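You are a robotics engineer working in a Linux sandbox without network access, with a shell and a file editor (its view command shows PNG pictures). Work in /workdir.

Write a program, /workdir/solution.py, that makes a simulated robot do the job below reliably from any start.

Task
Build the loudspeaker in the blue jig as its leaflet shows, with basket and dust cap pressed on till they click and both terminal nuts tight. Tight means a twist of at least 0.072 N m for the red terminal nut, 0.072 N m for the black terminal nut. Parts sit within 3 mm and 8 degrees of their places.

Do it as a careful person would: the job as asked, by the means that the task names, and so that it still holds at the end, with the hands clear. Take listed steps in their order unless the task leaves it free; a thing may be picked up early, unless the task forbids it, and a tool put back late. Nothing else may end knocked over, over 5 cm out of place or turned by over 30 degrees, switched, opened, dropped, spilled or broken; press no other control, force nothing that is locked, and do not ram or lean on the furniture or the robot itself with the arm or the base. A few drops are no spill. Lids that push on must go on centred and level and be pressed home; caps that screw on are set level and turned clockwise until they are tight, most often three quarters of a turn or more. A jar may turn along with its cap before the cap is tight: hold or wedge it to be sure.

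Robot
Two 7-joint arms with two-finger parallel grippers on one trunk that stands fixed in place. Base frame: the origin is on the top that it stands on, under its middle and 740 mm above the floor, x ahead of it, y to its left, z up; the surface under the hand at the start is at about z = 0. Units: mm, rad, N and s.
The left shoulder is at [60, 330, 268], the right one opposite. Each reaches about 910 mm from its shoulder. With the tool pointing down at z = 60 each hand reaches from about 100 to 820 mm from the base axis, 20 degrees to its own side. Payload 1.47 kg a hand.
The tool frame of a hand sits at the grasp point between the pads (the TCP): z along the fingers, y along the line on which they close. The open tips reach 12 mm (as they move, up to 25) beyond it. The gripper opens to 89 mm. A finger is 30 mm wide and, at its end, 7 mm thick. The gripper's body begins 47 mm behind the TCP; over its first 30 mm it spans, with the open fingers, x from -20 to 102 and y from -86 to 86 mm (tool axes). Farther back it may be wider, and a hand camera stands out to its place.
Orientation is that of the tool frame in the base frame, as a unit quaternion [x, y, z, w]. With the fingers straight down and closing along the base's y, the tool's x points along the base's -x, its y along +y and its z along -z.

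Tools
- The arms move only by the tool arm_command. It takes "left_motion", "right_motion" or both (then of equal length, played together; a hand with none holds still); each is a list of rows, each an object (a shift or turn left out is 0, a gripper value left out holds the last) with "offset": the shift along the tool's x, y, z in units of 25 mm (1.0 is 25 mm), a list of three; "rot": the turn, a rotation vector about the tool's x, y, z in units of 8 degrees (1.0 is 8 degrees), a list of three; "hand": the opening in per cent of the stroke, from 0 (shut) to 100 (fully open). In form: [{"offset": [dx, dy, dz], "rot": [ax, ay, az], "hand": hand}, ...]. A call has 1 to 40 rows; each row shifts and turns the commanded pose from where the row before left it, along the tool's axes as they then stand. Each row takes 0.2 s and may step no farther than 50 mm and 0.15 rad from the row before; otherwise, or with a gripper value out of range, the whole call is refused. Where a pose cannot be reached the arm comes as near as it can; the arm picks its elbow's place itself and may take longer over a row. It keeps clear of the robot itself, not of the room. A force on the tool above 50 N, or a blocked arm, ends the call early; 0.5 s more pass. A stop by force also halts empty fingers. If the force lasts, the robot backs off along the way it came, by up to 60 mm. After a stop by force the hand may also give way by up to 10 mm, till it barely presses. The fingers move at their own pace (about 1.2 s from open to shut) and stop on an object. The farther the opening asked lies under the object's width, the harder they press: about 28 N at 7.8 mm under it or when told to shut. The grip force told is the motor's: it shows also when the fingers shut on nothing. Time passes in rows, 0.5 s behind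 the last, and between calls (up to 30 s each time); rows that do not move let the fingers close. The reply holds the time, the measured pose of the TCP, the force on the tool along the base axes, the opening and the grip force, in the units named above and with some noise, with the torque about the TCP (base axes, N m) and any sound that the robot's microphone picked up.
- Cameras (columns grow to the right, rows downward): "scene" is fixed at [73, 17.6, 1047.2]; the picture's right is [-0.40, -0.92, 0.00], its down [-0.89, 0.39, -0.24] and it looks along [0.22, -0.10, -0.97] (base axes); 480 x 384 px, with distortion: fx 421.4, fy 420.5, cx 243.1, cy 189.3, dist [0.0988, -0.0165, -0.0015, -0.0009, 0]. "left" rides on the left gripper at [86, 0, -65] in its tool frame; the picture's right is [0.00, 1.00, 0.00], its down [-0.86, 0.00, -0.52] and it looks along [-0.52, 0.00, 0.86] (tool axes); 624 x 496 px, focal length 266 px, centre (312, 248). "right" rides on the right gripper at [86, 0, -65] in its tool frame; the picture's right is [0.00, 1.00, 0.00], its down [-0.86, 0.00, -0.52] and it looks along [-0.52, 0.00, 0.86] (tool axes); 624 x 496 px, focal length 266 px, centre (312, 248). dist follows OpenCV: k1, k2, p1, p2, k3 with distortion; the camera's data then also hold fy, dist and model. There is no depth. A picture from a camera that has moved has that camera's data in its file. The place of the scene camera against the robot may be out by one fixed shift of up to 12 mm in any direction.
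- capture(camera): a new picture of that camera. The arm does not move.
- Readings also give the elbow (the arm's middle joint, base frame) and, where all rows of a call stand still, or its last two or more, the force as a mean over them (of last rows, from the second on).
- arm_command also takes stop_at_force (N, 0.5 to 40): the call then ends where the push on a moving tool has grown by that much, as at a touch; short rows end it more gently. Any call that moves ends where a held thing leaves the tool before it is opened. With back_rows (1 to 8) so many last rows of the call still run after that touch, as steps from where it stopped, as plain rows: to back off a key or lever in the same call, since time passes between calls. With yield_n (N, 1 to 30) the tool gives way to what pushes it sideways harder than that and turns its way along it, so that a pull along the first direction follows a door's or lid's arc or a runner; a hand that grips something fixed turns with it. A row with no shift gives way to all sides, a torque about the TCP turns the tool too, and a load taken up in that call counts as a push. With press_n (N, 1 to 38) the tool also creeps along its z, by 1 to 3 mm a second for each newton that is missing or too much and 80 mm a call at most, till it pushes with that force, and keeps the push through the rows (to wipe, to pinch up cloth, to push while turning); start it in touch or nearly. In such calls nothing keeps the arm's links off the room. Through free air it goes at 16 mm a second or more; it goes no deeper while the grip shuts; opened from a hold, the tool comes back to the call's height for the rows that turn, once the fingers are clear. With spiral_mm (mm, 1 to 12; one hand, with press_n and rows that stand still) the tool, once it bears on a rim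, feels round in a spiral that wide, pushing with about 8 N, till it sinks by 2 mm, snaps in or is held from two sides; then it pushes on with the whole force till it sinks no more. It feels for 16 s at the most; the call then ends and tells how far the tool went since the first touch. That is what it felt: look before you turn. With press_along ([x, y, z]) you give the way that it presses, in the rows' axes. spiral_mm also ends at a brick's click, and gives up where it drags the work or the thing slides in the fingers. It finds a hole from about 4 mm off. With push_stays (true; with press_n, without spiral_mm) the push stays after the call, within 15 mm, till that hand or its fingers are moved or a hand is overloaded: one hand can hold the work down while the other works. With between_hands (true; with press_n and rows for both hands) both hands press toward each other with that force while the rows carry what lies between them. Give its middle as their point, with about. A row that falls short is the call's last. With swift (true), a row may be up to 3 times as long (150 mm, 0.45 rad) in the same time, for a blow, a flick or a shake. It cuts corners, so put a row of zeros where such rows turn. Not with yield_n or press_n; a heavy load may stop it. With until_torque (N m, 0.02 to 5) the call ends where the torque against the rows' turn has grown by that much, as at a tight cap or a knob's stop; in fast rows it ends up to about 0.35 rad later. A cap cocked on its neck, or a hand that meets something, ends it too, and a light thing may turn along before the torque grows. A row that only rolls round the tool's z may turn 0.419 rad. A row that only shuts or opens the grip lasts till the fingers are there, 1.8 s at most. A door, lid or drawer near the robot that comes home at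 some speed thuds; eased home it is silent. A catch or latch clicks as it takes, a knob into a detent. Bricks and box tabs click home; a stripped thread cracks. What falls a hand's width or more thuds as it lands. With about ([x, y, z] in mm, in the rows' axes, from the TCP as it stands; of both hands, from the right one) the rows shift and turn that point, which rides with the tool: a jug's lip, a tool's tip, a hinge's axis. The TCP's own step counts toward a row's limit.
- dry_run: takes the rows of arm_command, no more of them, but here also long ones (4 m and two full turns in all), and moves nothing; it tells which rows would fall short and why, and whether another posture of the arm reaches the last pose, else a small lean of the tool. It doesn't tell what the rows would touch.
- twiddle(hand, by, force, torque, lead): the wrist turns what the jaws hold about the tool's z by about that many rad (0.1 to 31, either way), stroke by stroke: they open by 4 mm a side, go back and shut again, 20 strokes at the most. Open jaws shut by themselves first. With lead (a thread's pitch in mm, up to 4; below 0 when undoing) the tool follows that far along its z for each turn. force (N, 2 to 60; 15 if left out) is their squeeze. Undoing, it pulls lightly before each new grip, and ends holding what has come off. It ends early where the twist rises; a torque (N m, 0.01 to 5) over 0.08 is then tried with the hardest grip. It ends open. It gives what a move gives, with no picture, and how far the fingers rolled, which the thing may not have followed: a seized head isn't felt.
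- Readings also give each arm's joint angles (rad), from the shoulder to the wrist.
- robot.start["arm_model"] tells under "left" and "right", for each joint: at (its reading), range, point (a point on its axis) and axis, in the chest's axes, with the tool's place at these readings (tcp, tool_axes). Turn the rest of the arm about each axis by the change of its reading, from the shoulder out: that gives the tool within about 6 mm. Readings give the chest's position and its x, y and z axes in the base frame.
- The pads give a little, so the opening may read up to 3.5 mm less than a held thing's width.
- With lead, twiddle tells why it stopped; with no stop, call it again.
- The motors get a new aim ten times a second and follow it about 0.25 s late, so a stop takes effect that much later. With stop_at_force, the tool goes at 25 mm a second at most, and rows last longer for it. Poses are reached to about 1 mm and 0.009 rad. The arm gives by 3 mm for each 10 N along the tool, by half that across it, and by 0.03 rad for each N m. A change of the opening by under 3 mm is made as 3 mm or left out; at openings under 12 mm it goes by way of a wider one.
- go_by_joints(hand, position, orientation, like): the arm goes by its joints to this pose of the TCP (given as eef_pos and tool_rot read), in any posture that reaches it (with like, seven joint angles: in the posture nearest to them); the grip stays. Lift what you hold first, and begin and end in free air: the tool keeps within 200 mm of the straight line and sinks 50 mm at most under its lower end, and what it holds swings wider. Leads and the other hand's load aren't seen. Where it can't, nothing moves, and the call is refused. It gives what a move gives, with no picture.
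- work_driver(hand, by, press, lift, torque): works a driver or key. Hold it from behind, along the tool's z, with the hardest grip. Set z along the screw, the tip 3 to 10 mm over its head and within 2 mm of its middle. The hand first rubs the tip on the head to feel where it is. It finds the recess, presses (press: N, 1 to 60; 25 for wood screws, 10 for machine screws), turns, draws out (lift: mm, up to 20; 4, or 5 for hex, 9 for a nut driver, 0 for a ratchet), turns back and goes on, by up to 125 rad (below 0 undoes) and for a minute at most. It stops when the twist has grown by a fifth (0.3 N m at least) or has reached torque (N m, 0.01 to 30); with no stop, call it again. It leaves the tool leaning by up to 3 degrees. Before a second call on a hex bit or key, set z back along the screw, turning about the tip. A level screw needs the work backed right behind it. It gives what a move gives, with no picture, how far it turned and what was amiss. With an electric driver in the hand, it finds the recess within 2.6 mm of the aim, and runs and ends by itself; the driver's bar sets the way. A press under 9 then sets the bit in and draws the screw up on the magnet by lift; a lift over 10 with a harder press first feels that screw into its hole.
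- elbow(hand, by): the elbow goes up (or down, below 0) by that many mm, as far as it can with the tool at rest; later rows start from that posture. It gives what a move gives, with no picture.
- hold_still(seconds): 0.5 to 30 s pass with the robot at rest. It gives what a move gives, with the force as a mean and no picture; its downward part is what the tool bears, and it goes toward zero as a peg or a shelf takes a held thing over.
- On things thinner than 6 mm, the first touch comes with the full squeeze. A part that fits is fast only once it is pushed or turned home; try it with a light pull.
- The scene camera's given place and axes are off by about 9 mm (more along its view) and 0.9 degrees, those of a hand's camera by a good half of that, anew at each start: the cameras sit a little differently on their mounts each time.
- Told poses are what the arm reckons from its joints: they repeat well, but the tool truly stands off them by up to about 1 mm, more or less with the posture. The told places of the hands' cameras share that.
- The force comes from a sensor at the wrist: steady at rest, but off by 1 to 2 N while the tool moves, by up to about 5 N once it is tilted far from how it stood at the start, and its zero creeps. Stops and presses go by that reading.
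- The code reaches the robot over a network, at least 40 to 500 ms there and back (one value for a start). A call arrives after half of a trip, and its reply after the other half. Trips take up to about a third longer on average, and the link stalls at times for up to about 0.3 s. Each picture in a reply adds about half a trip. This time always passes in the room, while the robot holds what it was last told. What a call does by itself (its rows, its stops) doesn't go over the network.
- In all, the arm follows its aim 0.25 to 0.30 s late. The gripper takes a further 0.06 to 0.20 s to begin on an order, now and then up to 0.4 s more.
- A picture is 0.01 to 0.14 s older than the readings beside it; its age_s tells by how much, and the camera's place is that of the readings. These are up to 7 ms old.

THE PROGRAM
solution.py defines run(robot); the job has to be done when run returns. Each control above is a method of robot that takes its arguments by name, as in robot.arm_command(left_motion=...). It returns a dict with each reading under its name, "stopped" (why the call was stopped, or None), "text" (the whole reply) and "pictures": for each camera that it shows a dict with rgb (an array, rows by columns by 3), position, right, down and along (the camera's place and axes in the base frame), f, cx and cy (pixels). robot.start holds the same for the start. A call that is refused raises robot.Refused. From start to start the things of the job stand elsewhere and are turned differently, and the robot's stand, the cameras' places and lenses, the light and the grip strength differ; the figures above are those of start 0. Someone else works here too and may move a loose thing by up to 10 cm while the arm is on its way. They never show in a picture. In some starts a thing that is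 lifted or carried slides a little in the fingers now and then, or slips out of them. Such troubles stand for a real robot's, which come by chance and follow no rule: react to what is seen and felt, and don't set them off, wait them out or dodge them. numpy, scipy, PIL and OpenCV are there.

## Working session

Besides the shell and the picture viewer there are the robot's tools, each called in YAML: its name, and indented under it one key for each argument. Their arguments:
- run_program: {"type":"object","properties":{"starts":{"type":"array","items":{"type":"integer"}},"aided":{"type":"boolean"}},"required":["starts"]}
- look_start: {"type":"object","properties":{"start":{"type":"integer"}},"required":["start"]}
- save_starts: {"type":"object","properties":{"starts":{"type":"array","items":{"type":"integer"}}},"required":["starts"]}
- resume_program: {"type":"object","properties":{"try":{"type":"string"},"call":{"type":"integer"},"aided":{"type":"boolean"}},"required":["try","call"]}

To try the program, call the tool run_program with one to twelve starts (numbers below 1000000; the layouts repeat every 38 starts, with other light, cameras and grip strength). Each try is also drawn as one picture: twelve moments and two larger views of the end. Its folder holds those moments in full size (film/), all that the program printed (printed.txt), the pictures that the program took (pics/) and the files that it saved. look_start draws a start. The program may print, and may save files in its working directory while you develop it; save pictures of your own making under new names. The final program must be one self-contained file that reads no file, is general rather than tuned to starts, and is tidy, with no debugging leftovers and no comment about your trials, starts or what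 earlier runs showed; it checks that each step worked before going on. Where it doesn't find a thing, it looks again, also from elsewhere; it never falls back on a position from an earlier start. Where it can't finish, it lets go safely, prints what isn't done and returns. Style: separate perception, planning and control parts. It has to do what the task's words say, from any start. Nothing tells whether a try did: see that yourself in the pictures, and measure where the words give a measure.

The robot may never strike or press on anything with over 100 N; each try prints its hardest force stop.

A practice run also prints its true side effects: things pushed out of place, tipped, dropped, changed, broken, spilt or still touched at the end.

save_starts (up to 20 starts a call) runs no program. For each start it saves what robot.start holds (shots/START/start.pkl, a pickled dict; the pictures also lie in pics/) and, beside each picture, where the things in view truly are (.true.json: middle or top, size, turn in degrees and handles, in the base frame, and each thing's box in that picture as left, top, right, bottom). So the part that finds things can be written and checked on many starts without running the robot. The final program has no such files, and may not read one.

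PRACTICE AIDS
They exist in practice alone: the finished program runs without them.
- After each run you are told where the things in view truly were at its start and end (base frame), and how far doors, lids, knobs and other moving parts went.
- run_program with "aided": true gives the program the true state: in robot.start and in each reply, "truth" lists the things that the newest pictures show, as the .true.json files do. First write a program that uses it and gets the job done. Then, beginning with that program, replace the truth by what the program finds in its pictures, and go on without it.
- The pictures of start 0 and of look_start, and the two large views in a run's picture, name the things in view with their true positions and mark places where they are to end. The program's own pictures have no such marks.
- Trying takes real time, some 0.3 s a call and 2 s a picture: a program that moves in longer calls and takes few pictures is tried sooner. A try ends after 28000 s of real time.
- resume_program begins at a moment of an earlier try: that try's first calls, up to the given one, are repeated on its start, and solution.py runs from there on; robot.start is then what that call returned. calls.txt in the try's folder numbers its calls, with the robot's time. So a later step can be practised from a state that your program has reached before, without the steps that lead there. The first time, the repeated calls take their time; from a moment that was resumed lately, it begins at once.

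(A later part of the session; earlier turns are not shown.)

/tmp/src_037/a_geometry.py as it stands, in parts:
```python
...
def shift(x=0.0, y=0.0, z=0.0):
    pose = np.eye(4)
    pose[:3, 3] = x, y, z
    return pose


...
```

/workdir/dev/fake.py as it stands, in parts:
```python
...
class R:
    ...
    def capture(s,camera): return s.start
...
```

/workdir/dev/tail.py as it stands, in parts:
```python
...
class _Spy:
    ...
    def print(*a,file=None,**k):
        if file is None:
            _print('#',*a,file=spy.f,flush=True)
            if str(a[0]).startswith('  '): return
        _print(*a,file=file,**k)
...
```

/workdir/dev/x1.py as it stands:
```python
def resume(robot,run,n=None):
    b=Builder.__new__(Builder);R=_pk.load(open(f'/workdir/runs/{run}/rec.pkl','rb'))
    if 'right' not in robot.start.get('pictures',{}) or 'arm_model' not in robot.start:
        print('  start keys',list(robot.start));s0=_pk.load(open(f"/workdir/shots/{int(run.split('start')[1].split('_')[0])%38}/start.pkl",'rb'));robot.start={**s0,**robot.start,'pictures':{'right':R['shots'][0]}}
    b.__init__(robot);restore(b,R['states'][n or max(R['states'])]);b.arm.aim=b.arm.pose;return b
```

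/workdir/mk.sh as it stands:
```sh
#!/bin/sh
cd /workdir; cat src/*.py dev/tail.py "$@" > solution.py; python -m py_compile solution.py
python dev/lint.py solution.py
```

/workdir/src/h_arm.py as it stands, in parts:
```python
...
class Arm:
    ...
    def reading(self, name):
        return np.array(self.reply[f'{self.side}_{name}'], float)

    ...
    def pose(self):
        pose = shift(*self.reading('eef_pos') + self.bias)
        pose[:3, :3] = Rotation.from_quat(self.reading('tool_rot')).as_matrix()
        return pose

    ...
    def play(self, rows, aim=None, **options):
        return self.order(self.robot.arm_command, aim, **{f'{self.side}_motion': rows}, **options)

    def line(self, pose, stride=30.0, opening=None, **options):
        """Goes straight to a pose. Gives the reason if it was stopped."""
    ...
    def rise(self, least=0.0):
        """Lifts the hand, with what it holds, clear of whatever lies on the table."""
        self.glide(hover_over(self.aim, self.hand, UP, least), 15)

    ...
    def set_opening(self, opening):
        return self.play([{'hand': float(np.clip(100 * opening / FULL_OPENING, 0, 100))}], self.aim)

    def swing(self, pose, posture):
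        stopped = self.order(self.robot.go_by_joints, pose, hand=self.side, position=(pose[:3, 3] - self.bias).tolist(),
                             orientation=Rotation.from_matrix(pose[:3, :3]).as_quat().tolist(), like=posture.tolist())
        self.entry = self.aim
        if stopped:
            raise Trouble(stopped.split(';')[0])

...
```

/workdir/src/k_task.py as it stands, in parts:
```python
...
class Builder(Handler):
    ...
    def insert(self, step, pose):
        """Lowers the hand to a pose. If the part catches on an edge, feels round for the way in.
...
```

```bash
cd /workdir && cat src/b_*.py
```

```text
# ======================================================================================
# Models of the things
# ======================================================================================


def line_edge(start, end, spacing):
    """Points along a straight edge, each with the edge's direction, as rows of six."""
    points = spaced(start, end, spacing)
    return np.c_[points, np.tile(unit(np.subtract(end, start)), (len(points), 1))]


class Lathe:
    """A solid of revolution about an upright axis. Its profile of (r, z) runs anticlockwise."""

    CELL = 0.1

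    def __init__(self, paint, profile, at=(0.0, 0.0), arc=180.0):
        self.paint, self.arc, self.at = paint, arc, np.array([*at, 0.0])
        self.profile = np.array(profile, float)
        self.sides = list(zip(self.profile, np.roll(self.profile, -1, 0)))
        cells = np.round(self.profile / self.CELL).astype(np.int32) + [0, 1]
        section = np.zeros(cells.max(0)[::-1] + 2, np.uint8)
        self.section = cv2.erode(cv2.fillPoly(section, [cells], 1), None).astype(bool)

    def contains(self, points):
        x, y, z = np.moveaxis(points - self.at, -1, 0)
        rows = np.clip(z / self.CELL + 1.5, 0, self.section.shape[0] - 1).astype(int)
        columns = np.minimum(np.sqrt(x * x + y * y) / self.CELL + 0.5, self.section.shape[1] - 1)
        inside = self.section[rows, columns.astype(int)]
        return inside if self.arc >= 180 else inside & (np.abs(y) < x * np.tan(np.radians(self.arc)))

    def point(self, corner, angle):
        return self.at + corner[0] * toward(angle) + corner[1] * UP

    def circle(self, corner, spacing):
        angles = spaced(-self.arc, self.arc, np.degrees(spacing / corner[0]))
        return np.c_[self.point(corner, angles), toward(angles + 90)]

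    def edges(self, eye, spacing):
        """Its creases, and the lines where its curved sides turn away from the eye."""
        found = [self.circle(corner, spacing) for corner in self.profile if corner[0] > 0]
        eye = eye - self.at
        for start, end in self.sides:
            out, up = end - start
            angles = [-self.arc, self.arc] if self.arc < 180 else []
            if abs(up) > 1 and start[0] + end[0] > 0:
                cosine = (start[0] + (eye[2] - start[1]) * out / up) / max(length(eye[:2]), 1e-6)
                if abs(cosine) < 1:
                    angles += [wrap(heading(eye) + side * np.degrees(np.arccos(cosine))) for side in (1, -1)]
            found += [line_edge(self.point(start, angle), self.point(end, angle), spacing)
                      for angle in angles if abs(angle) <= self.arc]
        return np.vstack(found)

    def skin(self, spacing):
        return np.vstack([self.circle(corner, spacing)[:, :3] for start, end in self.sides
                          for corner in [start, *spaced(start, end, spacing)] if corner[0] > 0])


class Box:
    """A cuboid between two corners, which are given in the frame of a pose."""

    def __init__(self, paint, low, high, pose=np.eye(4)):
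        self.paint = paint
        self.half = np.abs(np.subtract(high, low)) / 2
        self.pose = pose @ shift(*np.add(low, high) / 2)

    def contains(self, points):
        return (np.abs(carry(inverse(self.pose), points)) < self.half - 0.05).all(-1)

    def distance(self, points):
        beyond = np.abs(carry(inverse(self.pose), points)) - self.half
        return length(np.maximum(beyond, 0)) + np.minimum(beyond.max(-1), 0)

    def hides(self, eye, points, margin):
        eye, points = carry(inverse(self.pose), eye), carry(inverse(self.pose), points)
        faces = np.array([-self.half - margin, self.half + margin])[:, None]
        crossings = (faces - eye) / (points - eye + 1e-9)
        enters, leaves = crossings.min(0).max(-1), crossings.max(0).min(-1)
        return np.maximum(enters, 0) < np.minimum(leaves, 1)

    def edges(self, eye, spacing):
        corners = [np.array(signs) for signs in itertools.product((-1, 1), repeat=3)]
        return np.vstack([line_edge(*carry(self.pose, [a * self.half, b * self.half]), spacing)
                          for a, b in itertools.combinations(corners, 2) if (a != b).sum() == 1])

    def skin(self, spacing):
        axes = [np.linspace(-1, 1, int(2 * half / spacing) + 2) for half in self.half]
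        grid = np.stack(np.meshgrid(*axes), -1).reshape(-1, 3)
        return carry(self.pose, grid[np.abs(grid).max(1) == 1] * self.half)


class Post:
    """An upright cylinder that stands on the table."""

    def __init__(self, at, radius, height):
        self.at, self.radius, self.height = np.array(at, float), radius, height

    def distance(self, points):
        return np.maximum(length(points[..., :2] - self.at) - self.radius, points[..., 2] - self.height)

    def hides(self, eye, points, margin):
        rays = points - eye
        nearest = rays[:, :2] @ (self.at - eye[:2]) / (length(rays[:, :2]) ** 2 + 1e-9)
        under_top = (self.height - eye[2]) / np.minimum(rays[:, 2], -1e-9)
        return self.distance(eye + rays * np.clip(np.maximum(nearest, under_top), 0, 1)[:, None]) < margin


class Shape:
    """The union of some solids. It stands on z = 0."""

    def __init__(self, name, solids, round_=True):
        self.name, self.solids, self.round = name, solids, round_
        rough = np.vstack([solid.skin(8.0) for solid in solids])
        self.radius, self.height = length(rough[:, :2]).max(), rough[:, 2].max()
        self.spacing = max(0.8, self.radius / 22)
        skins = [solid.skin(1.5 * self.spacing) for solid in solids]
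        self.skin = np.vstack(skins)
        self.skin_paints = np.repeat([solid.paint for solid in solids], [len(skin) for skin in skins])
        self.bounds = np.array([self.skin.min(0) - 0.5, self.skin.max(0) + 0.5])

    def __repr__(self):
        return self.name

    def trace(self, eye, points):
        """For rays from the eye through the points: the paint first met ('' for none), and how far off."""
        rays = unit(points - eye)
        crossings = (self.bounds[:, None] - eye) / (rays + 1e-9)
        enters, leaves = crossings.min(0).max(-1), crossings.max(0).min(-1)
        depths = np.linspace(enters, leaves, int(np.clip((leaves - enters).max() / 0.4, 8, 110)), axis=1)
        samples = eye + rays[:, None] * depths[..., None]
        paints, nearest = np.full(len(points), '', self.skin_paints.dtype), np.full(len(points), np.inf)
        for solid in self.solids:
            depth = np.where(solid.contains(samples), depths, np.inf).min(1)
            paints[depth < nearest] = solid.paint
            nearest = np.minimum(nearest, depth)
        return paints, nearest

    def visible_edges(self, eye):
        """Edge points that the eye sees, their directions, and whether the paint changes across them."""
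        edges = np.vstack([solid.edges(eye, self.spacing) for solid in self.solids])
        points, along = edges[:, :3], edges[:, 3:]
        across = 0.45 * unit(np.cross(along, points - eye))
        (left, left_depth), (right, right_depth) = (self.trace(eye, points + side * across) for side in (1, -1))
        depth = length(points - eye)
        seen = (np.maximum(left_depth, right_depth) > depth - 0.6) & (np.minimum(left_depth, right_depth) > depth - 6)
        return points[seen], along[seen], (left != right)[seen]


def tube(paint, inner, outer, bottom, top, **where):
    return Lathe(paint, [(inner, bottom), (outer, bottom), (outer, top), (inner, top)], **where)


def pin(radius, bottom, top, point, at):
    """A steel pin with a pointed end."""
    profile = [(0, bottom), (radius, bottom), (radius, top - point), (1.5, top), (0, top)]
    return Lathe('steel', profile, at)


def collar(paint):
    return Shape(f'{paint} collar', [tube(paint, 3.0, 7.5, 0, 8)])


def nut(paint):
    profile = [(2.5, 0), (6.1, 0), (6.1, 2), (10.15, 2), (10.15, 12), (2.5, 12)]
    return Shape(f'{paint} nut', [Lathe(paint, profile)])


STUDS = {'red': (-78.0, 18.0), 'black': (-78.0, -18.0)}
GASKET_RADIUS = 55.9

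POLE_PLATE = Shape('pole plate', [Lathe('steel', [
    (0, 0), (28, 0), (28, 5), (15.5, 5), (15.5, 6.7), (14.3, 8), (9, 8), (9, 21), (8, 22), (0, 22)])])
COPPER_RING = Shape('copper ring', [Lathe('copper', [
    (10.3, 0), (13, 0), (13, 5.7), (10.3, 5.7), (9.6, 5), (9.6, 0.7)])])
MAGNET = Shape('ring magnet', [tube('black', 16.1, 28.9, 0, 12)])
TOP_PLATE = Shape('top plate', [Lathe('brass', [
    (11.8, 0), (15, 0), (15, 2), (27, 2), (27, 7), (14.4, 7), (14.4, 11), (12.4, 11), (11.8, 10.4)])])
BASKET = Shape('basket', [
    Lathe('steel', [(15, 0), (32.5, 0), (32.5, 14), (31, 14), (29.6, 12.8), (29.6, 12), (23.3, 12), (23.3, 3),
                    (15, 3)]),
    Lathe('steel', [(48, 36), (64, 36), (64, 43), (62, 43), (61, 42), (61, 40.5), (56.5, 40.5), (56.5, 39),
                    (48.5, 39)]),
    *(Box('steel', (0, -7, -1), (31, 7, 1), turn(z=yaw) @ shift(31.5, 0, 11) @ turn(y=-53))
      for yaw in range(45, 360, 90)),
    Box('wood', (-90, -29.5, 35.5), (-62, 29.5, 38.7)),
    *(pin(2.4, 38.7, 57.3, 1.5, at) for at in STUDS.values())], round_=False)
COLLARS = {paint: collar(paint) for paint in STUDS}
NUTS = {paint: nut(paint) for paint in STUDS}
SPIDER = Shape('spider', [Lathe('amber', [(11.5, 0), (28.8, 0), (28.8, 1.6), (14, 2), (14, 7.8), (11.5, 7.8)])])
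CONE = Shape('cone', [
    Lathe('black', [(10.4, 24.5), (44, 44), (56, 44), (56, 45.3), (50.5, 45.3), (48.5, 48), (45.5, 48),
                    (43, 45.3), (10.4, 26.5)]),
    tube('copper', 9.8, 11, 0, 42.5)])
DUST_CAP = Shape('dust cap', [Lathe('black', [
    (0, 0), (14.9, 0), (14.9, 6), (12.6, 9.6), (9, 12.2), (4.6, 13.6), (0, 14)])])
GASKET = Shape('gasket segment', [tube('grey', 51.3, 60.5, 0, 9, at=(-GASKET_RADIUS, 0), arc=40)], round_=False)
JIG = Shape('jig', [
    Box('blue', (-93.4, -51.4, 0), (45.7, 51.4, 6)), tube('blue', 29.3, 33.7, 6, 9),
    *(pin(4.5, 6, 76, 5, (-77, side * 35.3)) for side in (1, -1))], round_=False)
JIG_REVERSED = flat(-48, 0, 0, 180)
CONE_STAND = Shape('cone stand', [Box('wood', (-35, -35, 0), (35, 35, 8)), tube('wood', 0, 8.5, 8, 24)], round_=False)
LEAFLET = Shape('leaflet', [Box('paper', (0, -210, -2), (326, 210, 0), shift(z=1.5) @ turn(y=-54))], round_=False)


@dataclass(eq=False)
class Thing:
    shape: Shape
    pose: np.ndarray

    @property
    def place(self):
        return self.pose[:3, 3]

    @property
    def middle(self):
        return carry(self.pose, UP * self.shape.height / 2)

    @property
    def lowest(self):
        return self.skin()[:, 2].min()

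    @property
    def highest(self):
        return self.skin()[:, 2].max()

    def skin(self):
        return carry(self.pose, self.shape.skin)

    def contains(self, points):
        points = carry(inverse(self.pose), points)
        return np.any([solid.contains(points) for solid in self.shape.solids], 0)

    def may_meet(self, eye, rays):
        return length(np.cross(rays, self.middle - eye)) < np.hypot(self.shape.radius, self.shape.height / 2)

    def overlaps(self, other):
        """Whether it takes up the same room as another thing, and does not just rest on it."""
        raised = Thing(self.shape, shift(z=1.5) @ self.pose)
        near = apart(self.pose, other.pose) < self.shape.radius + other.shape.radius
        return near and max(raised.contains(other.skin()).mean(), other.contains(raised.skin()).mean()) > 0.12

    def turned_over(self):
        return Thing(self.shape, self.pose @ shift(z=self.shape.height) @ turn(x=180))

    def on_rim(self):
        """A round thing, stood on the table like a wheel."""
        hub = flat(*self.middle[:2], self.shape.radius, heading(self.pose[:3, 2])) @ turn(y=90)
        return Thing(self.shape, hub @ shift(z=-self.shape.height / 2))


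@dataclass(eq=False)
class Load(Thing):
    """A thing in the hand, with its pose in the tool frame and its width between the fingers."""
    width: float


REVERSIBLE = (COPPER_RING, MAGNET, TOP_PLATE, GASKET, *COLLARS.values())
WHEELS = (COPPER_RING, MAGNET, *COLLARS.values(), *NUTS.values())
RIGHT_FOOT, RIGHT_COLUMN = Post((60, -330), 64, 14), Post((60, -330), 49, 320)
LEFT_ARM_PARKED = [Post((60, 330), 64, 600), Box('white', (-60, 190, 470), (520, 560, 750)),
                   Box('white', (370, 380, 380), (600, 600, 750))]
MAST = [Post((0, 0), 50, 50), Post((0, 0), 40, 95), Box('black', (-90, -28, 90), (85, 28, 130)),
        Box('black', (-32, -22, 0), (22, 22, 900), shift(-24, 0, 117) @ turn(y=-7))]
FULL_OPENING = 88.9
CAMERA_MOUNT = shift(86, 0, -65) @ turn(y=-31.15) @ turn(z=90)


def along_arc(degrees):
    """The pose that slides a gasket segment along itself."""
    return shift(-GASKET_RADIUS) @ turn(z=degrees) @ shift(GASKET_RADIUS)


def tool_pose(place, yaw, pitch=0.0):
    """Fingers down, with the camera on the side that the yaw points to. Pitch lowers that side."""
    return shift(*place) @ turn(z=yaw) @ turn(y=pitch) @ turn(x=180)


def tip_reach(opening):
    """How far the fingertips stand beyond the TCP. They swing on links of 55 mm."""
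    return np.sqrt(55.0 ** 2 - (opening / 2 - 9) ** 2) - 29.9


def finger_boxes(opening):
    """Pad, rib, pivot and knuckle of each finger, in the tool frame."""
    tips = [turn(z=side) @ shift(0, opening / 2, tip_reach(opening)) for side in (0, 180)]
    corners = [((-15.5, 0, -38), (15.5, 7, 0)), ((-10, 7, -38), (10, 13, -6)),
               ((-14, 0, -55), (14, 24, -35)), ((-9, 10, -85), (9, 55 - opening / 7, -50))]
    return [Box('black', low, high, tip) for low, high in corners for tip in tips]


def hand_boxes(opening):
    """The fingers, the gripper's body and the camera, in the tool frame."""
    return finger_boxes(opening) + [Box('white', (-34, -54, -150), (34, 54, -47)),
                                    Box('black', (-58, -18, -125), (-30, 18, -80)),
                                    Box('black', (-14, -14, -30), (14, 14, 0), CAMERA_MOUNT)]
```

```bash
cd /workdir && cat > /tmp/held.py <<'E'
import re,sys
import numpy as np
def calls(run):
    out=[]
    for l in open(f'/workdir/runs/{run}/log.txt'):
        m=re.match(r'(\d+) (\w+) (.*) -> ([\d.]+) (\[.*?\]) (\[.*?\]) (\[.*?\]) ([-\d.]+) ([-\d.]+) (\[.*?\]) (.*)',l)
        if m: out.append(dict(n=int(m[1]),name=m[2],args=m[3],t=float(m[4]),p=np.array(eval(m[5])),f=np.array(eval(m[6])),tq=np.array(eval(m[7])),w=float(m[8]),g=float(m[9]),q=np.array(eval(m[10])),x=m[11]))
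        elif l.startswith('#') and out: out[-1].setdefault('notes',[]).append(l.strip())
    return out
if __name__=='__main__':
  for run in sys.argv[1:]:
    C=calls(run);tot=0;path=0;cur=None;print(run)
    for a,b in zip(C,C[1:]):
        h=a['g']>8 and a['w']>1
        if h and cur is None: cur=[a['n'],a['t'],0]
        if h: cur[2]+=np.linalg.norm(b['p']-a['p'])
        if h and not(b['g']>8 and b['w']>1):
            tot+=a['t']-cur[1];path+=cur[2];print(' ',cur[0],a['n'],'w',a['w'],'t',cur[1],'dur',round(a['t']-cur[1],1),'tot',round(tot,1),'path',round(cur[2]),round(path));cur=None
        if a['n']>360:break
E
python /tmp/held.py 038_start104 042_start104 038_start103; for r in 038_start103 038_start104 042_start104; do ./pr $r | grep -E '^(load|Trouble|The)' | head -14; done
```

```text
038_start104
  72 81 w 18.4 t 124.6 dur 13.1 tot 13.1 path 556 556
  97 106 w 25.5 t 161.8 dur 15.1 tot 28.2 path 457 1013
  123 133 w 57.3 t 204.0 dur 16.2 tot 44.4 path 460 1473
  151 160 w 54.1 t 249.8 dur 14.1 tot 58.5 path 398 1871
  176 185 w 17.9 t 285.4 dur 13.8 tot 72.3 path 238 2109
  220 229 w 14.7 t 354.1 dur 12.8 tot 85.1 path 324 2433
  245 254 w 14.7 t 392.0 dur 13.3 tot 98.4 path 299 2732
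  270 279 w 20.5 t 430.5 dur 11.7 tot 110.1 path 199 2931
  290 291 w 20.5 t 458.6 dur 7.5 tot 117.6 path 2 2933
  297 298 w 20.5 t 478.0 dur 7.1 tot 124.7 path 1 2934
  304 304 w 20.5 t 496.4 dur 0.0 tot 124.7 path 2 2936
042_start104
  75 84 w 18.4 t 131.8 dur 14.8 tot 14.8 path 556 556
  100 109 w 25.5 t 171.0 dur 14.0 tot 28.8 path 456 1011
  126 136 w 57.3 t 211.5 dur 16.1 tot 44.9 path 458 1469
  154 163 w 54.1 t 257.7 dur 12.4 tot 57.3 path 399 1868
  179 188 w 17.9 t 292.2 dur 13.9 tot 71.2 path 237 2105
  224 237 w 14.7 t 361.8 dur 16.1 tot 87.3 path 322 2427
  253 266 w 14.7 t 403.5 dur 16.5 tot 103.8 path 298 2725
  301 314 w 20.7 t 477.8 dur 15.4 tot 119.2 path 208 2932
  325 326 w 20.5 t 508.9 dur 9.4 tot 128.6 path 2 2934
  332 333 w 20.5 t 530.2 dur 7.0 tot 135.6 path 2 2936
  339 340 w 20.5 t 549.1 dur 8.3 tot 143.9 path 1 2936
  346 347 w 20.5 t 568.7 dur 7.6 tot 151.5 path 2 2938
038_start103
  91 101 w 18.5 t 195.4 dur 17.5 tot 17.5 path 448 448
  117 126 w 25.9 t 242.3 dur 18.1 tot 35.6 path 265 713
  143 153 w 57.6 t 293.8 dur 19.3 tot 54.9 path 559 1272
  169 178 w 53.3 t 343.8 dur 16.2 tot 71.1 path 484 1756
  194 204 w 18.0 t 389.9 dur 19.0 tot 90.1 path 399 2155
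  239 247 w 14.9 t 478.6 dur 15.9 tot 106.0 path 244 2399
  258 267 w 14.4 t 516.7 dur 16.8 tot 122.8 path 244 2643
  285 294 w 14.4 t 568.1 dur 17.1 tot 139.9 path 412 3055
  311 320 w 20.9 t 616.9 dur 15.9 tot 155.8 path 257 3312
  331 332 w 20.9 t 653.9 dur 7.9 tot 163.7 path 3 3315
  338 339 w 20.9 t 675.6 dur 7.8 tot 171.5 path 1 3317
  345 352 w 37.7 t 697.0 dur 20.2 tot 191.7 path 36 3353
Trouble: the fingers do not hold the pole plate.
load 18.5 [-0.6 0 0] 0.4
load 25.9 [0 0 0 0 0 0.] 0.0
load 57.6 [-0.2 0.1 0.3 0.1 -0.5 0] 0.1
load 53.3 [-0.1 0.1 0] 0.1
load 18.0 [0.2 0 0 0 0 -0.2] 0.3
load 14.9 [0.1 0.1 0] 0.1
load 14.4 [-0.1 0 0] 0.1
load 14.4 [0.2 0 0] 0.2
load 20.9 [-0.5 0.2 0] 0.4
Trouble: the fingers missed the red nut.
Trouble: the red nut does not sit right.
Trouble: the cone is not where it was.
Trouble: the red nut was not found.
load 18.4 [0 -0.1 0] 0.1
load 25.5 [0.3 -0.1 0] 0.2
load 57.3 [0.1 -0.1 0] 0.1
load 54.1 [-1.1 0 1 -0.2 -1.4 0] 0.2
load 17.9 [0 0 0] 0.1
load 14.7 [0 0 0] 0.0
load 14.7 [0.2 0 0] 0.1
load 20.5 [0.2 -0.2 0] 0.2
Trouble: the fingers missed the red nut.
Trouble: the red nut does not sit right.
load 21.6 [0 -0.3 0 0.2 -0.3 0] 0.2
Trouble: the red nut was not found.
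load 22.1 [-0.5 0 0] 0.4
Trouble: the red nut was not found.
load 18.4 [-0.3 0 0] 0.2
load 25.5 [0.5 0 0] 0.4
load 57.3 [-0.3 0 0] 0.2
load 54.1 [-0.5 0 0] 0.3
load 17.9 [-0.3 0.2 0 0 0 -0.5] 0.4
load 14.7 [0.2 0.2 0] 0.2
load 14.7 [0.2 0.1 0] 0.1
Trouble: the fingers do not hold the red nut.
load 20.7 [-0.1 0.1 0] 0.1
```

View /workdir/runs/042_start104/film.png

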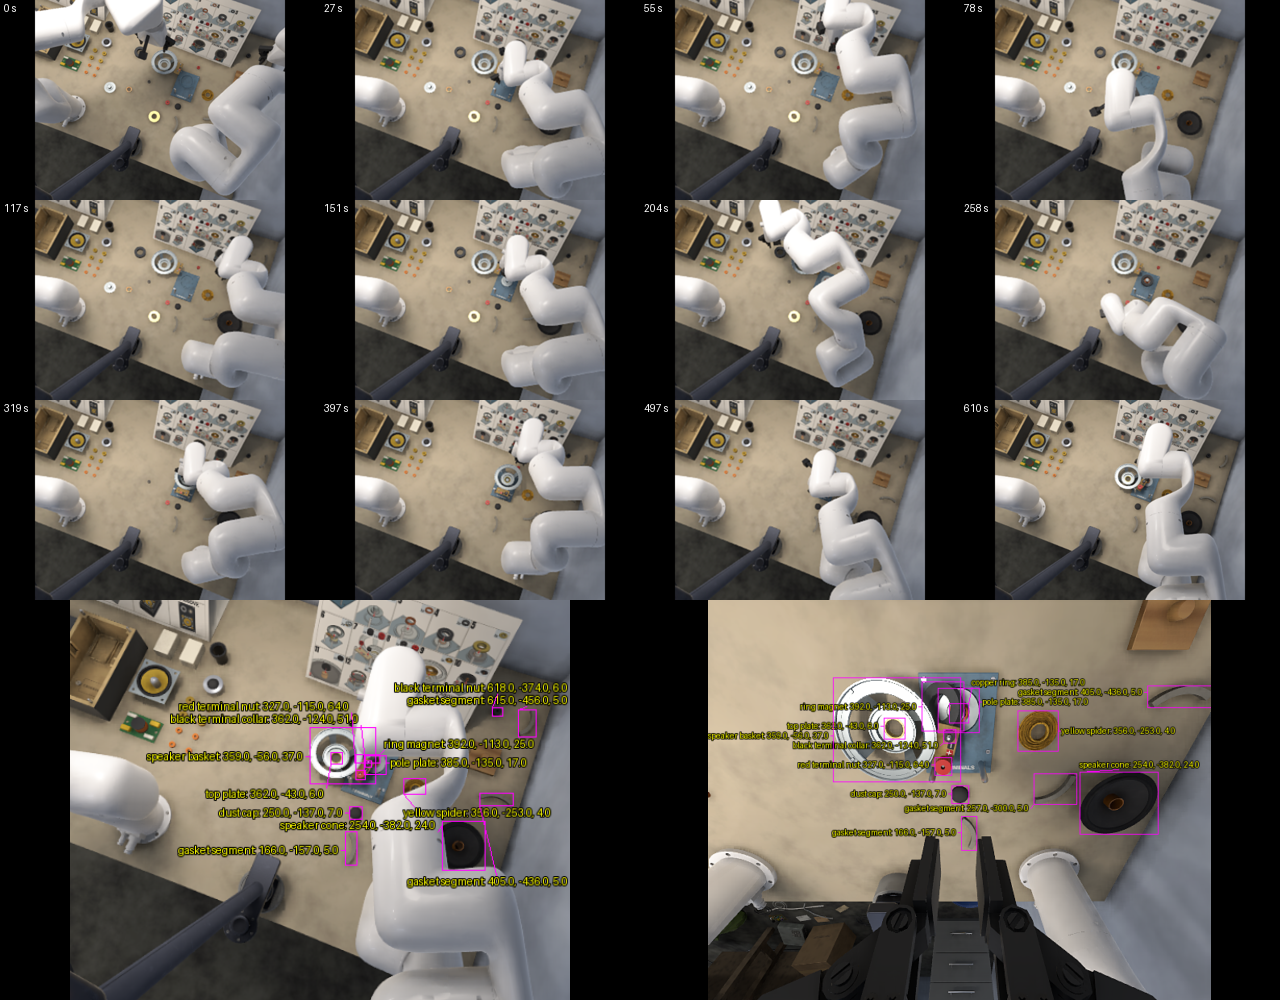

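```bash
cd /workdir && grep -l twiddle runs/*/log.txt runs/*/calls.txt runs/*/printed.txt 2>/dev/null; grep -h twiddle runs/*/log.txt | cut -c1-520 | head -30
```

```text
runs/016_start18/log.txt
runs/017_start18/log.txt
runs/016_start18/calls.txt
runs/017_start18/calls.txt
runs/018_start18/calls.txt
1 twiddle {'hand': 'right', 'by': 3.14, 'lead': 2, 'torque': 0.11} -> 510.1 [307.4, -216.0, 106.8] [0.5, -0.3, 0.3] [0.05, 0.06, 0.0] 31.5 0.1 [-0.456, -0.787, 0.967, 2.833, 0.766, 0.988, 2.723] ['fingers rolled: 3.142', 'strokes: 2']
2 twiddle {'hand': 'right', 'by': 3.14, 'lead': 2, 'torque': 0.11} -> 533.1 [307.1, -215.7, 106.1] [0.5, -0.3, 0.3] [0.05, 0.08, 0.01] 31.5 0.2 [-0.41, -0.75, 0.925, 2.843, 0.73, 0.953, 2.759] ['fingers rolled: 3.142', 'strokes: 3']
3 twiddle {'hand': 'right', 'by': 12, 'lead': 2, 'torque': 0.11} -> 582.2 [307.3, -215.8, 103.5] [0.8, -0.4, 0.2] [0.07, 0.12, 0.0] 31.5 0.1 [-0.206, -0.616, 0.707, 2.873, 0.553, 0.834, 2.33] ['fingers rolled: 12.008', 'strokes: 5']
4 twiddle {'hand': 'right', 'by': 2, 'lead': 2, 'torque': 0.11} -> 604.0 [307.1, -215.6, 103.3] [0.4, -0.6, 0.1] [0.08, 0.06, 0.0] 31.5 0.1 [-0.171, -0.613, 0.681, 2.882, 0.529, 0.817, 2.234] ['fingers rolled: 2.007', 'strokes: 3']
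3 twiddle {'hand': 'right', 'by': 6.28, 'lead': 0.5, 'torque': 0.11} -> 633.0 [306.8, -215.8, 107.4] [0.6, -0.4, 0.4] [0.05, 0.08, 0.01] 31.5 0.1 [-0.098, -0.583, 0.592, 2.871, 0.433, 0.822, 1.679] ['fingers rolled: 6.283', 'strokes: 3']
14 twiddle {'hand': 'right', 'by': 12.56, 'lead': 0.5, 'torque': 0.11} -> 668.8 [305.9, -215.5, 105.7] [0.2, -0.7, 0.1] [0.11, 0.03, 0.01] 31.5 0.1 [0.129, -0.527, 0.349, 2.889, 0.248, 0.77, 0.63] ['fingers rolled: 5.742', 'strokes: 4', 'stopped: the twist at the wrist rose to the torque asked for']
```

```bash
cd /workdir && for r in 039_start104 040_start104 041_start104; do echo == $r; sed -n '/^def experiment/,$p' runs/$r/solution.py | head -40; head -c 1200 runs/$r/printed.txt; done
```

```text
== 039_start104
def experiment(robot):
    def show(r): print(r['t'],r['right_eef_pos'],r['right_contact_force'],r['right_torque'],r['right_width'],r.get('heard'),r['stopped'])
    show(robot.start)
    show(robot.arm_command(right_motion=[{'rot': [0, 0, 270 / 30 / 8], 'offset': [0, 0, 1.0 / 30 / 25]}] * 30,until_torque=0.06))
    robot.capture(camera='right')
496.4 [307.5, -116.8, 110.7] [-0.8, 0.1, -0.2] [-0.02, -0.13, 0.0] 20.5 None None
498.4 [306.0, -115.6, 110.8] [-0.7, 0.3, -0.6] [-0.03, -0.07, 0.0] 0.0 thud stopped in row 8 (right hand): the force on the tool passed its limit at 50 N (the readings are from after the stop); the commanded pose is now the measured one
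cpu 1
== 040_start104
def experiment(robot):
    def show(r): print(r['t'],r['right_eef_pos'],r['right_contact_force'],r['right_torque'],r['right_width'],r.get('heard'),r['stopped'])
    ims=[robot.capture(camera='right')['pictures']['right']['rgb']]
    for i in range(11):
        show(robot.arm_command(right_motion=[{'rot': [0, 0, 270 / 30 / 8], 'offset': [0, 0, 1.0 / 30 / 25]}] * (1 if i<9 else 8)))
        ims.append(robot.capture(camera='right')['pictures']['right']['rgb'])
    ims=[i[::-1,::-1,::-1][170:400,172:452] for i in ims]
    cv2.imwrite('seq.jpg',np.vstack([np.hstack(ims[i:i+4]) for i in (0,4,8)]))
497.4 [307.5, -116.8, 110.7] [-0.5, 0.4, -0.2] [-0.03, -0.11, 0.01] 20.5 None None
498.4 [307.5, -117.0, 110.7] [-0.6, 0.3, -0.5] [-0.02, -0.06, 0.0] 20.5 None None
499.4 [307.5, -116.9, 110.7] [-0.7, 0.2, -0.6] [-0.01, -0.08, 0.02] 20.5 None None
500.4 [307.5, -117.0, 110.7] [-1.0, 0.4, -0.4] [-0.02, -0.08, 0.01] 20.5 None None
501.4 [307.4, -116.9, 110.6] [-0.8, 0.3, -0.2] [-0.04, -0.08, 0.01] 20.5 None None
502.4 [307.3, -117.0, 110.6] [-0.9, 0.4, -0.3] [-0.01, -0.1, 0.0] 20.5 None None
503.5 [307.3, -117.0, 110.6] [-0.8, 0.3, -0.3] [-0.04, -0.09, 0.0] 20.5 None None
504.5 [307.3, -117.1, 110.6] [-1.2, 0.4, -0.3] [0.0, -0.07, 0.01] 20.5 None None
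505.5 [307.2, -117.0, 110.6] [-1.1, 0.2, -0.5] [-0.01, -0.1, 0.0] 20.5 None None
507.9 [306.9, -116.8, 110.5] [-1.6, 0.5, -0.4] [-0.03, -0.15, -0.01] 20.5 None None
510.3 [306.9, -117.1, 110.4] [-1.5, 0.5, -0.6] [-0.02, -0.11, -0.01] 20.5 None None
cpu 1
== 041_start104
def experiment(robot):
    def show(r): print(r['t'],r['right_eef_pos'],r['right_contact_force'],r['right_torque'],r['right_width'],r.get('heard'),r['stopped'])
    home=np.array(robot.start['right_eef_pos'])
    for i in range(160):
        s=(1,-1)[i%2];n=30 if i else 29
        r=robot.arm_command(right_motion=[{'rot': [0, 0, s*270 / n / 8], 'offset': [0, 0, s*1.0 / n / 25]}] * n,until_torque=0.2)
        if i%40<2 or r['stopped'] or r.get('heard'): print(i,end=' ');show(r)
        if r.get('heard') or r['right_width']<18: break
0 502.8 [307.1, -117.0, 110.3] [-2.0, 1.0, 0.0] [-0.02, -0.09, 0.0] 20.5 None None
1 509.4 [307.2, -117.3, 110.2] [-0.8, 0.3, -0.6] [-0.05, -0.1, -0.01] 20.5 None None
40 768.6 [307.8, -116.8, 110.1] [-1.3, 0.2, -0.5] [0.03, -0.04, -0.01] 20.5 None None
41 775.4 [307.6, -117.3, 110.2] [-1.2, -0.3, -0.6] [0.05, -0.06, -0.02] 20.5 None None
80 1036.1 [306.8, -117.0, 110.4] [-1.0, 0.1, -0.8] [0.09, 0.04, -0.01] 20.5 None None
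81 1042.8 [307.0, -117.0, 110.2] [-1.0, -0.5, -0.8] [0.05, -0.11, 0.01] 20.5 None None
120 1301.8 [306.9, -117.2, 110.1] [-1.1, 0.5, -0.2] [-0.02, -0.06, 0.0] 20.5 None None
121 1308.4 [307.5, -117.6, 110.1] [-0.9, 0.1, 0.0] [-0.01, -0.11, 0.02] 20.5 None None
cpu 2
```

```bash
cd /workdir && cat > /tmp/e1.py <<'E'
def experiment(robot):
    def show(r): print(r['t'],r['right_eef_pos'],r['right_contact_force'],r['right_torque'],r['right_width'],r.get('heard'),r['stopped'])
    def tr(r): print([(t['name'],t.get('middle'),t.get('turn')) for t in r.get('truth',[]) if any(k in t['name'] for k in('basket','plate','magnet','red','collar'))])
    ims=[]
    def cap():
        r=robot.capture(camera='right');ims.append(r['pictures']['right']['rgb'][::-1,::-1,::-1]);tr(r)
    show(robot.arm_command(right_motion=[{'rot': [0, 0, 270 / 30 / 8], 'offset': [0, 0, 1.0 / 30 / 25]}] * 30,until_torque=0.06));cap()
    show(robot.arm_command(right_motion=[{'hand':28.121}]));cap()
    cv2.imwrite('seq.jpg',np.hstack(ims))
E
./mk.sh /tmp/e1.py
```

```text
(no output)
```

resume_program:
  try: "042_start104"
  call: 346
  aided: true

```text
start 104: the program ran to its end; ended at 578 s after 4 calls; force stops 0; side effects: none; picture: runs/043_start104/film.png
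truly, at the start (base frame, mm): pole plate middle [221.0, 208.0, 11.0], turned 63.0 degrees; copper ring middle [244.0, 116.0, 3.0], turned 34.0 degrees; ring magnet middle [446.0, 140.0, 6.0], turned 157.0 degrees; top plate middle [163.0, -49.0, 6.0], turned 118.0 degrees; red terminal collar middle [474.0, -164.0, 4.0], turned 64.0 degrees; black terminal collar middle [317.0, 39.0, 4.0], turned 39.0 degrees; yellow spider middle [356.0, -253.0, 4.0], turned -94.0 degrees; speaker cone middle [254.0, -382.0, 24.0], turned -35.0 degrees; gasket segment middle [166.0, -157.0, 5.0], turned -167.0 degrees; gasket segment middle [615.0, -456.0, 5.0], turned 171.0 degrees; gasket segment middle [405.0, -436.0, 5.0], turned -82.0 degrees; gasket segment middle [257.0, -300.0, 5.0], turned 133.0 degrees; speaker basket middle [426.0, -12.0, 29.0], turned -3.0 degrees; red terminal nut middle [249.0, -84.0, 6.0], turned -119.0 degrees; black terminal nut middle [618.0, -374.0, 6.0], turned 99.0 degrees; dust cap middle [250.0, -137.0, 7.0], turned 67.0 degrees
truly, at the end (base frame, mm): pole plate middle [385.0, -135.0, 17.0], turned 17.0 degrees; copper ring middle [385.0, -135.0, 17.0], turned 4.0 degrees; ring magnet middle [385.0, -136.0, 17.0], turned 156.0 degrees; top plate middle [385.0, -136.0, 26.0], turned 87.0 degrees; red terminal collar middle [307.0, -117.0, 71.0], turned 139.0 degrees; black terminal collar middle [306.0, -153.0, 71.0], turned -3.0 degrees; yellow spider middle [356.0, -253.0, 4.0], turned -94.0 degrees; speaker cone middle [254.0, -382.0, 24.0], turned -35.0 degrees; gasket segment middle [166.0, -157.0, 5.0], turned -167.0 degrees; gasket segment middle [615.0, -456.0, 5.0], turned 171.0 degrees; gasket segment middle [405.0, -436.0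, 5.0], turned -82.0 degrees; gasket segment middle [257.0, -300.0, 5.0], turned 133.0 degrees; speaker basket middle [372.0, -136.0, 57.0], turned -91.0 degrees; red terminal nut middle [307.0, -117.0, 84.0], turned 180.0 degrees; black terminal nut middle [618.0, -374.0, 6.0], turned 99.0 degrees; dust cap middle [250.0, -137.0, 7.0], turned 67.0 degrees
576.2 [306.5, -116.3, 107.5] [-1.2, 0.0, -0.5] [0.01, -0.09, 0.0] 20.5 None None
[('pole plate', None, None), ('ring magnet', None, None), ('top plate', None, None), ('red terminal collar', None, None), ('black terminal collar', None, None), ('speaker basket', None, None), ('red terminal nut', None, None)]
577.4 [306.5, -116.3, 107.5] [-0.8, 0.0, -0.4] [0.0, -0.1, 0.0] 24.4 None None
[('pole plate', None, None), ('ring magnet', None, None), ('top plate', None, None), ('red terminal collar', None, None), ('black terminal collar', None, None), ('speaker basket', None, None), ('red terminal nut', None, None)]
cpu 1
```

```bash
cd /workdir && cat > /tmp/st.py <<'E'
import sys,glob,os;sys.path.insert(0,'/tmp')
from held import *
tot=0
for d in sorted(glob.glob('/workdir/runs/03[148]_*')+glob.glob('/workdir/runs/042_*')+glob.glob('/workdir/runs/02[58]_*')):
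    run=os.path.basename(d);C=calls(run);s='';last=None
    for c in C:
        if 'until_torque' in c['args']:
            if last is not None and np.linalg.norm(c['p']-last)>20: s+=' | '
            last=c['p'];tot+=1
            s+='P' if 'press_n' in c['args'] and 'stopped' not in c['x'] else ('!' if 'heard' in c['x'] else 'S' if 'stopped' in c['x'] else '.')
    F=[c['f'] for c in C if 'until_torque' in c['args'] and 'press_n' not in c['args'] and 'stopped' not in c['x']]
    print(run,s,last.round() if last is not None else '',np.ptp(F,axis=0).round(1) if F else '')
print(tot)
E
python /tmp/st.py
```

```text
025_start39 P......S | P......S [ 305. -153.  108.] [2.3 1.9 1. ]
025_start42   
025_start44 P......S | P......S [ 256. -402.  107.] [1.2 1.3 0.9]
025_start50 P......S | P.......S [ 306. -202.  107.] [2.1 5.3 1.3]
025_start51   
025_start57 P......S | P......S [ 308. -453.  108.] [1.3 1.1 0.5]
028_start39 P......S | P.......S [ 307. -152.  107.] [1.4 3.3 0.8]
028_start42   
028_start51 P......S | P.......S [ 307. -152.  107.] [2.2 2.7 1.3]
028_start77 P......S | P.......S [ 305. -154.  106.] [4.2 3.3 1.1]
028_start78 P......S | P......S [ 305. -253.  106.] [1.5 3.3 1.5]
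028_start79 P.......S | P......S [ 306. -353.  107.] [1.6 3.  1. ]
028_start80 P......S | P.......S [ 307. -152.  108.] [1.5 1.2 0.8]
028_start81 P......S | P.......S [ 306. -153.  107.] [1.  1.8 1. ]
031_start83 P......S | P......S [ 260. -202.  108.] [4.6 2.4 3.5]
031_start84 P......S | PP.....S [ 306. -253.  106.] [2.5 5.  2. ]
031_start85 P......S | P.......S [ 308. -202.  107.] [1.4 4.  0.7]
031_start86 P......S | P......S [ 306. -453.  107.] [1.6 1.6 1.3]
031_start87 P......S | P.......S [ 307. -152.  107.] [1.3 0.5 0.7]
031_start90 P......S | P......S [ 257. -403.  106.] [2.  3.5 1. ]
031_start91 P......S | P......S [ 309. -453.  107.] [2.4 2.5 2.5]
031_start92   
034_start100 P......S | P......S [ 256. -203.  107.] [0.8 3.7 0.7]
034_start101 P......S | PP.....S [ 307. -452.  106.] [1.8 0.8 2.9]
034_start83 P......S | P......S [ 257. -203.  107.] [2.1 0.9 0.9]
034_start92 P......S | P......S [ 308. -252.  106.] [1.9 2.7 0.4]
034_start93 P......S | P.......S [ 308. -153.  107.] [2.6 0.7 1.7]
034_start94 P......S | P......S [ 306. -252.  107.] [1.5 1.  0.5]
034_start96 P......S | P.......S [ 306. -153.  107.] [1.8 1.6 0.9]
034_start97 P......S | P......S [ 308. -252.  107.] [1.1 0.6 0.6]
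034_start98 P......S [ 308. -217.  107.] [0.7 1.6 0.5]
034_start99 P......S | P......S [ 306. -253.  107.] [1.2 0.8 0.8]
038_start100 P......S | P......S [ 256. -202.  107.] [1.5 3.4 1.1]
038_start102 P......S | P......S [ 308. -254.  108.] [1.3 1.4 1.1]
038_start103 P.! [ 307. -116.  110.] [1.3 3.1 0.5]
038_start104 P.! [ 306. -116.  111.] [0. 0. 0.]
038_start105 P......S | P......S [ 307. -253.  107.] [2.7 2.1 1.6]
038_start106 P......S | P......S [ 207. -153.  107.] [1.4 2.2 1.1]
038_start107   
038_start83 P......S | P......S [ 255. -202.  108.] [2.5 4.7 2.2]
038_start92 P......S | P......S [ 307. -252.  106.] [1.  1.  0.8]
038_start98 P.......S [ 307. -217.  107.] [1.1 3.3 0.6]
042_start100   
042_start104 P..S [ 307. -116.  109.] [0.3 0.7 0.1]
042_start107 P......S | P......S [ 209. -152.  108.] [2.2 2.3 0.7]
042_start108 P......S | P......S [ 307. -353.  106.] [1.6 3.2 1.3]
042_start109 P......S | P......S [ 307. -252.  106.] [2.3 2.1 1.9]
042_start110 P......S | P......S [ 307. -352.  107.] [2.5 1.  1.2]
042_start111 P......S | P......S [ 307. -152.  107.] [1.8 2.4 0.8]
042_start112 P......S | P......S [ 307. -352.  106.] [1.3 3.4 0.6]
042_start113 P......S | P.......S [ 306. -152.  106.] [3.  3.4 2.5]
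042_start92 P......S | P......S [ 306. -252.  107.] [1.3 0.8 0.4]
042_start98 P......S | P......S [ 307. -253.  107.] [1.1 2.6 0.4]
711
```

```bash
cd /workdir && cat > /tmp/st2.py <<'E'
import sys,glob,os;sys.path.insert(0,'/tmp')
from held import *
np.set_printoptions(suppress=True,linewidth=200)
for d in sorted(glob.glob('/workdir/runs/03[148]_*')+glob.glob('/workdir/runs/042_*')+glob.glob('/workdir/runs/028_*')):
    run=os.path.basename(d);C=calls(run);k=0
    for a,c in zip(C,C[1:]):
        if 'until_torque' in c['args']:
            k+=1
            if k==2: print(run[:3],run[9:],c['p'].round()[:2],a['q'].round(1),(c['q']-a['q']).round(1),round(c['t']-a['t'],1),a['w'],a['g'])
E
python /tmp/st2.py | sort -k3,5 | sed -E 's/ +/ /g'
```

```text
038 106 [ 206. -117.] [ 0.3 -0.7 0.7 2.9 0.6 0.9 -2.9] [-0.6 -0.7 0.4 -0.1 0.6 0.7 4.2] 7.5 20.7 27.7
042 107 [ 210. -117.] [ 0.3 -0.7 0.7 2.9 0.6 0.9 -2.9] [-0.6 -0.7 0.5 -0.1 0.6 0.7 4.2] 7.8 20.6 28.0
038 83 [ 256. -168.] [ 0.4 -0.6 0.4 2.9 0.3 0.8 -2.9] [-0.8 -0.6 0.7 -0.1 0.7 0.5 4.1] 6.6 20.8 28.3
034 83 [ 257. -167.] [ 0.4 -0.6 0.4 2.9 0.3 0.8 -2.9] [-0.8 -0.6 0.7 -0.1 0.7 0.5 4.1] 8.1 20.8 27.8
034 100 [ 257. -168.] [ 0.1 -0.7 0.7 2.9 0.6 0.9 -2.9] [-0.6 -0.7 0.5 -0.1 0.6 0.7 4.2] 7.1 20.9 28.1
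038 100 [ 258. -167.] [ 0.4 -0.6 0.4 2.9 0.3 0.8 -2.9] [-0.8 -0.5 0.7 -0.1 0.7 0.5 4.1] 6.7 20.9 28.0
031 90 [ 258. -367.] [ 0.2 -1. -0.5 3.1 -0.4 1. -2.7] [-0.8 -0.1 1.1 -0. 1. 0.1 4. ] 7.8 20.9 28.0
031 83 [ 260. -165.] [ 0.4 -0.6 0.4 2.9 0.3 0.8 -2.9] [-0.8 -0.5 0.8 -0.1 0.7 0.5 4.1] 6.6 20.4 27.7
034 96 [ 306. -117.] [ 0. -0.4 0.7 2.7 0.3 0.8 -3. ] [-0.7 -0.7 0.6 -0.1 0.7 0.5 4.2] 7.4 20.6 28.2
042 104 [ 306. -117.] [ 0.1 -0.4 0.7 2.7 0.3 0.7 -2.9] [-0.7 -0.7 0.6 -0.1 0.7 0.5 4.2] 7.0 20.5 28.1
028 78 [ 306. -218.] [ 0.5 -0.5 -0. 2.9 -0. 0.8 -3. ] [-0.9 -0.2 0.9 -0.1 0.7 0.2 4.1] 7.1 20.8 27.3
031 84 [ 306. -218.] [ 0.5 -0.5 -0. 2.9 -0. 0.8 -3. ] [-0.9 -0.3 1. -0. 0.8 0.2 4.1] 7.2 20.9 27.7
031 86 [ 306. -417.] [-0.3 -0.6 -0.1 2.9 -0.1 0.8 -2.9] [-0.9 -0.3 1. -0.1 0.8 0.2 4.1] 7.5 20.4 27.9
028 80 [ 307. -116.] [ 0.1 -0.4 0.7 2.7 0.3 0.8 -2.9] [-0.7 -0.7 0.6 -0.1 0.7 0.5 4.2] 7.4 20.9 27.8
038 104 [ 307. -116.] [ 0.1 -0.4 0.7 2.7 0.3 0.8 -2.9] [-0.7 -0.7 0.6 -0.1 0.7 0.5 4.2] 7.1 20.5 27.8
028 39 [ 307. -117.] [ 0.1 -0.4 0.7 2.7 0.3 0.8 -3. ] [-0.7 -0.7 0.6 -0.1 0.7 0.5 4.2] 6.7 20.9 27.4
034 93 [ 307. -117.] [ 0. -0.4 0.7 2.7 0.3 0.8 -3. ] [-0.7 -0.7 0.6 -0.1 0.7 0.5 4.2] 8.8 20.3 27.4
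038 103 [ 307. -117.] [ 0. -0.4 0.7 2.7 0.3 0.8 -3. ] [-0.7 -0.7 0.6 -0.1 0.7 0.5 4.2] 7.8 20.9 27.7
042 113 [ 307. -117.] [ 0. -0.4 0.7 2.7 0.3 0.7 -3. ] [-0.7 -0.7 0.6 -0.1 0.7 0.5 4.2] 8.2 20.4 28.0
028 81 [ 307. -118.] [ 0.1 -0.4 0.7 2.7 0.3 0.8 -2.9] [-0.7 -0.7 0.6 -0.1 0.7 0.5 4.2] 6.6 20.6 27.5
028 77 [ 307. -119.] [ 0.1 -0.4 0.7 2.7 0.3 0.8 -2.9] [-0.7 -0.7 0.6 -0.1 0.7 0.5 4.1] 7.8 20.7 28.0
038 98 [ 307. -217.] [ 0.5 -0.5 -0. 2.9 -0. 0.8 -3. ] [-0.9 -0.3 0.9 -0. 0.7 0.2 4.2] 8.5 20.3 28.2
042 92 [ 307. -217.] [ 0.5 -0.5 -0. 2.9 -0. 0.8 -3. ] [-0.9 -0.2 0.9 -0. 0.7 0.2 4.1] 6.7 20.8 27.3
042 109 [ 307. -218.] [ 0.5 -0.5 -0. 2.9 -0. 0.8 -3. ] [-0.9 -0.2 0.9 -0. 0.7 0.2 4.2] 6.7 20.4 28.4
028 79 [ 307. -317.] [ 0.1 -0.6 -0. 3. -0. 0.8 -2.8] [-0.9 -0.3 1. -0.1 0.8 0.3 4.1] 6.8 20.5 27.9
042 112 [ 307. -317.] [ 0.1 -0.6 -0. 3. -0. 0.8 -2.8] [-0.9 -0.3 1. -0.1 0.8 0.3 4.1] 7.7 20.9 27.6
042 108 [ 307. -318.] [ 0.1 -0.6 -0.1 3. -0. 0.8 -2.8] [-0.9 -0.3 1. -0.1 0.8 0.3 4.1] 7.1 20.4 28.5
028 51 [ 308. -117.] [ 0. -0.4 0.7 2.7 0.3 0.8 -2.9] [-0.7 -0.7 0.6 -0.1 0.7 0.5 4.2] 8.1 20.9 28.1
031 87 [ 308. -117.] [ 0.1 -0.4 0.7 2.7 0.3 0.8 -2.9] [-0.7 -0.7 0.6 -0.1 0.7 0.5 4.2] 8.8 20.7 27.6
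042 111 [ 308. -117.] [ 0. -0.4 0.7 2.7 0.3 0.7 -2.9] [-0.7 -0.7 0.6 -0.1 0.7 0.5 4.2] 6.7 20.4 28.0
031 85 [ 308. -167.] [ 0.6 -0.4 -0. 2.8 -0. 0.7 -2.8] [-0.8 -0.2 0.9 -0. 0.6 0.1 4.3] 7.9 20.8 27.6
034 97 [ 308. -216.] [ 0.5 -0.5 -0. 2.9 -0. 0.8 -3. ] [-0.9 -0.2 1. -0.1 0.7 0.2 4.1] 7.2 20.4 27.8
038 105 [ 308. -216.] [ 0.5 -0.5 -0. 2.9 -0. 0.8 -3. ] [-0.9 -0.2 1. -0. 0.7 0.2 4.2] 7.0 20.3 28.0
034 92 [ 308. -217.] [ 0.5 -0.5 -0. 2.9 -0. 0.8 -3. ] [-0.9 -0.2 1. -0. 0.8 0.2 4.1] 7.0 20.8 27.9
034 94 [ 308. -217.] [ 0.5 -0.5 -0. 2.9 -0. 0.8 -3. ] [-0.9 -0.2 0.9 -0. 0.7 0.2 4.2] 7.8 20.9 27.6
034 98 [ 308. -217.] [ 0.5 -0.5 -0. 2.9 -0. 0.8 -3. ] [-0.9 -0.2 0.9 -0. 0.7 0.2 4.1] 7.0 20.9 27.8
034 99 [ 308. -217.] [ 0.5 -0.5 -0. 2.9 -0. 0.8 -3. ] [-0.9 -0.2 0.9 -0. 0.7 0.2 4.1] 6.6 20.3 27.9
038 102 [ 308. -217.] [ 0.5 -0.5 -0. 2.9 -0. 0.8 -3. ] [-0.9 -0.2 0.9 -0. 0.7 0.2 4.1] 6.7 20.5 28.0
038 92 [ 308. -217.] [ 0.5 -0.5 -0. 2.9 -0. 0.8 -3. ] [-0.9 -0.2 0.9 -0. 0.7 0.2 4.2] 7.5 20.8 28.2
042 98 [ 308. -218.] [ 0.5 -0.5 -0.1 2.9 -0. 0.8 -3. ] [-0.9 -0.2 1. -0.1 0.8 0.2 4.1] 7.7 20.9 27.1
034 101 [ 308. -417.] [-0.3 -0.6 -0. 2.9 -0. 0.8 -2.9] [-0.9 -0.3 0.9 -0. 0.8 0.2 4.1] 7.9 20.5 28.1
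042 110 [ 309. -317.] [ 0.1 -0.6 -0. 3. -0. 0.8 -2.8] [-0.9 -0.3 1. -0.1 0.8 0.3 4.1] 6.9 20.8 27.8
031 91 [ 309. -417.] [-0.3 -0.6 -0.1 2.9 -0. 0.8 -2.9] [-0.9 -0.3 1. -0. 0.8 0.2 4.1] 7.1 20.4 28.4
```

```bash
cd /workdir && cat > /tmp/e1.py <<'E'
def experiment(robot):
    b=resume(robot,'042_start104',346);arm=b.arm;rng=np.random.default_rng(1)
    home,q0=arm.pose,arm.posture;total=0
    for i in range(700):
        s=(1,-1)[i%2];sweep=rng.uniform(200,270) if s>0 else min(sweep+10,max(150,total-rng.uniform(-60,60)))
        total+=s*sweep;arm.heard=''
        st=arm.play([{'rot': [0, 0, s*sweep / 30 / 8], 'offset': [0, 0, s*1.0 / 30 / 25]}] * 30,until_torque=0.06)
        if st or arm.heard or i%100==0: print(i,round(total),arm.pose[:3,3].round(1),arm.reading('contact_force'),arm.opening,st,arm.heard)
        if abs(arm.opening-20.5)>2: break
        arm.set_opening(26)
        if s<0: arm.rise(14);arm.swing(shift(z=16)@home,q0)
        p=arm.aim.copy();p[:3,3]=home[:3,3]+rng.uniform(-1,1,3)*[.7,.7,1.5]+[0,0,1.5]
        arm.line(p);arm.set_opening(0)
        if abs(arm.opening-20.5)>2: print('missed',i);break
    print('end',i)
E
./mk.sh dev/x1.py /tmp/e1.py
```

```text
(no output)
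```

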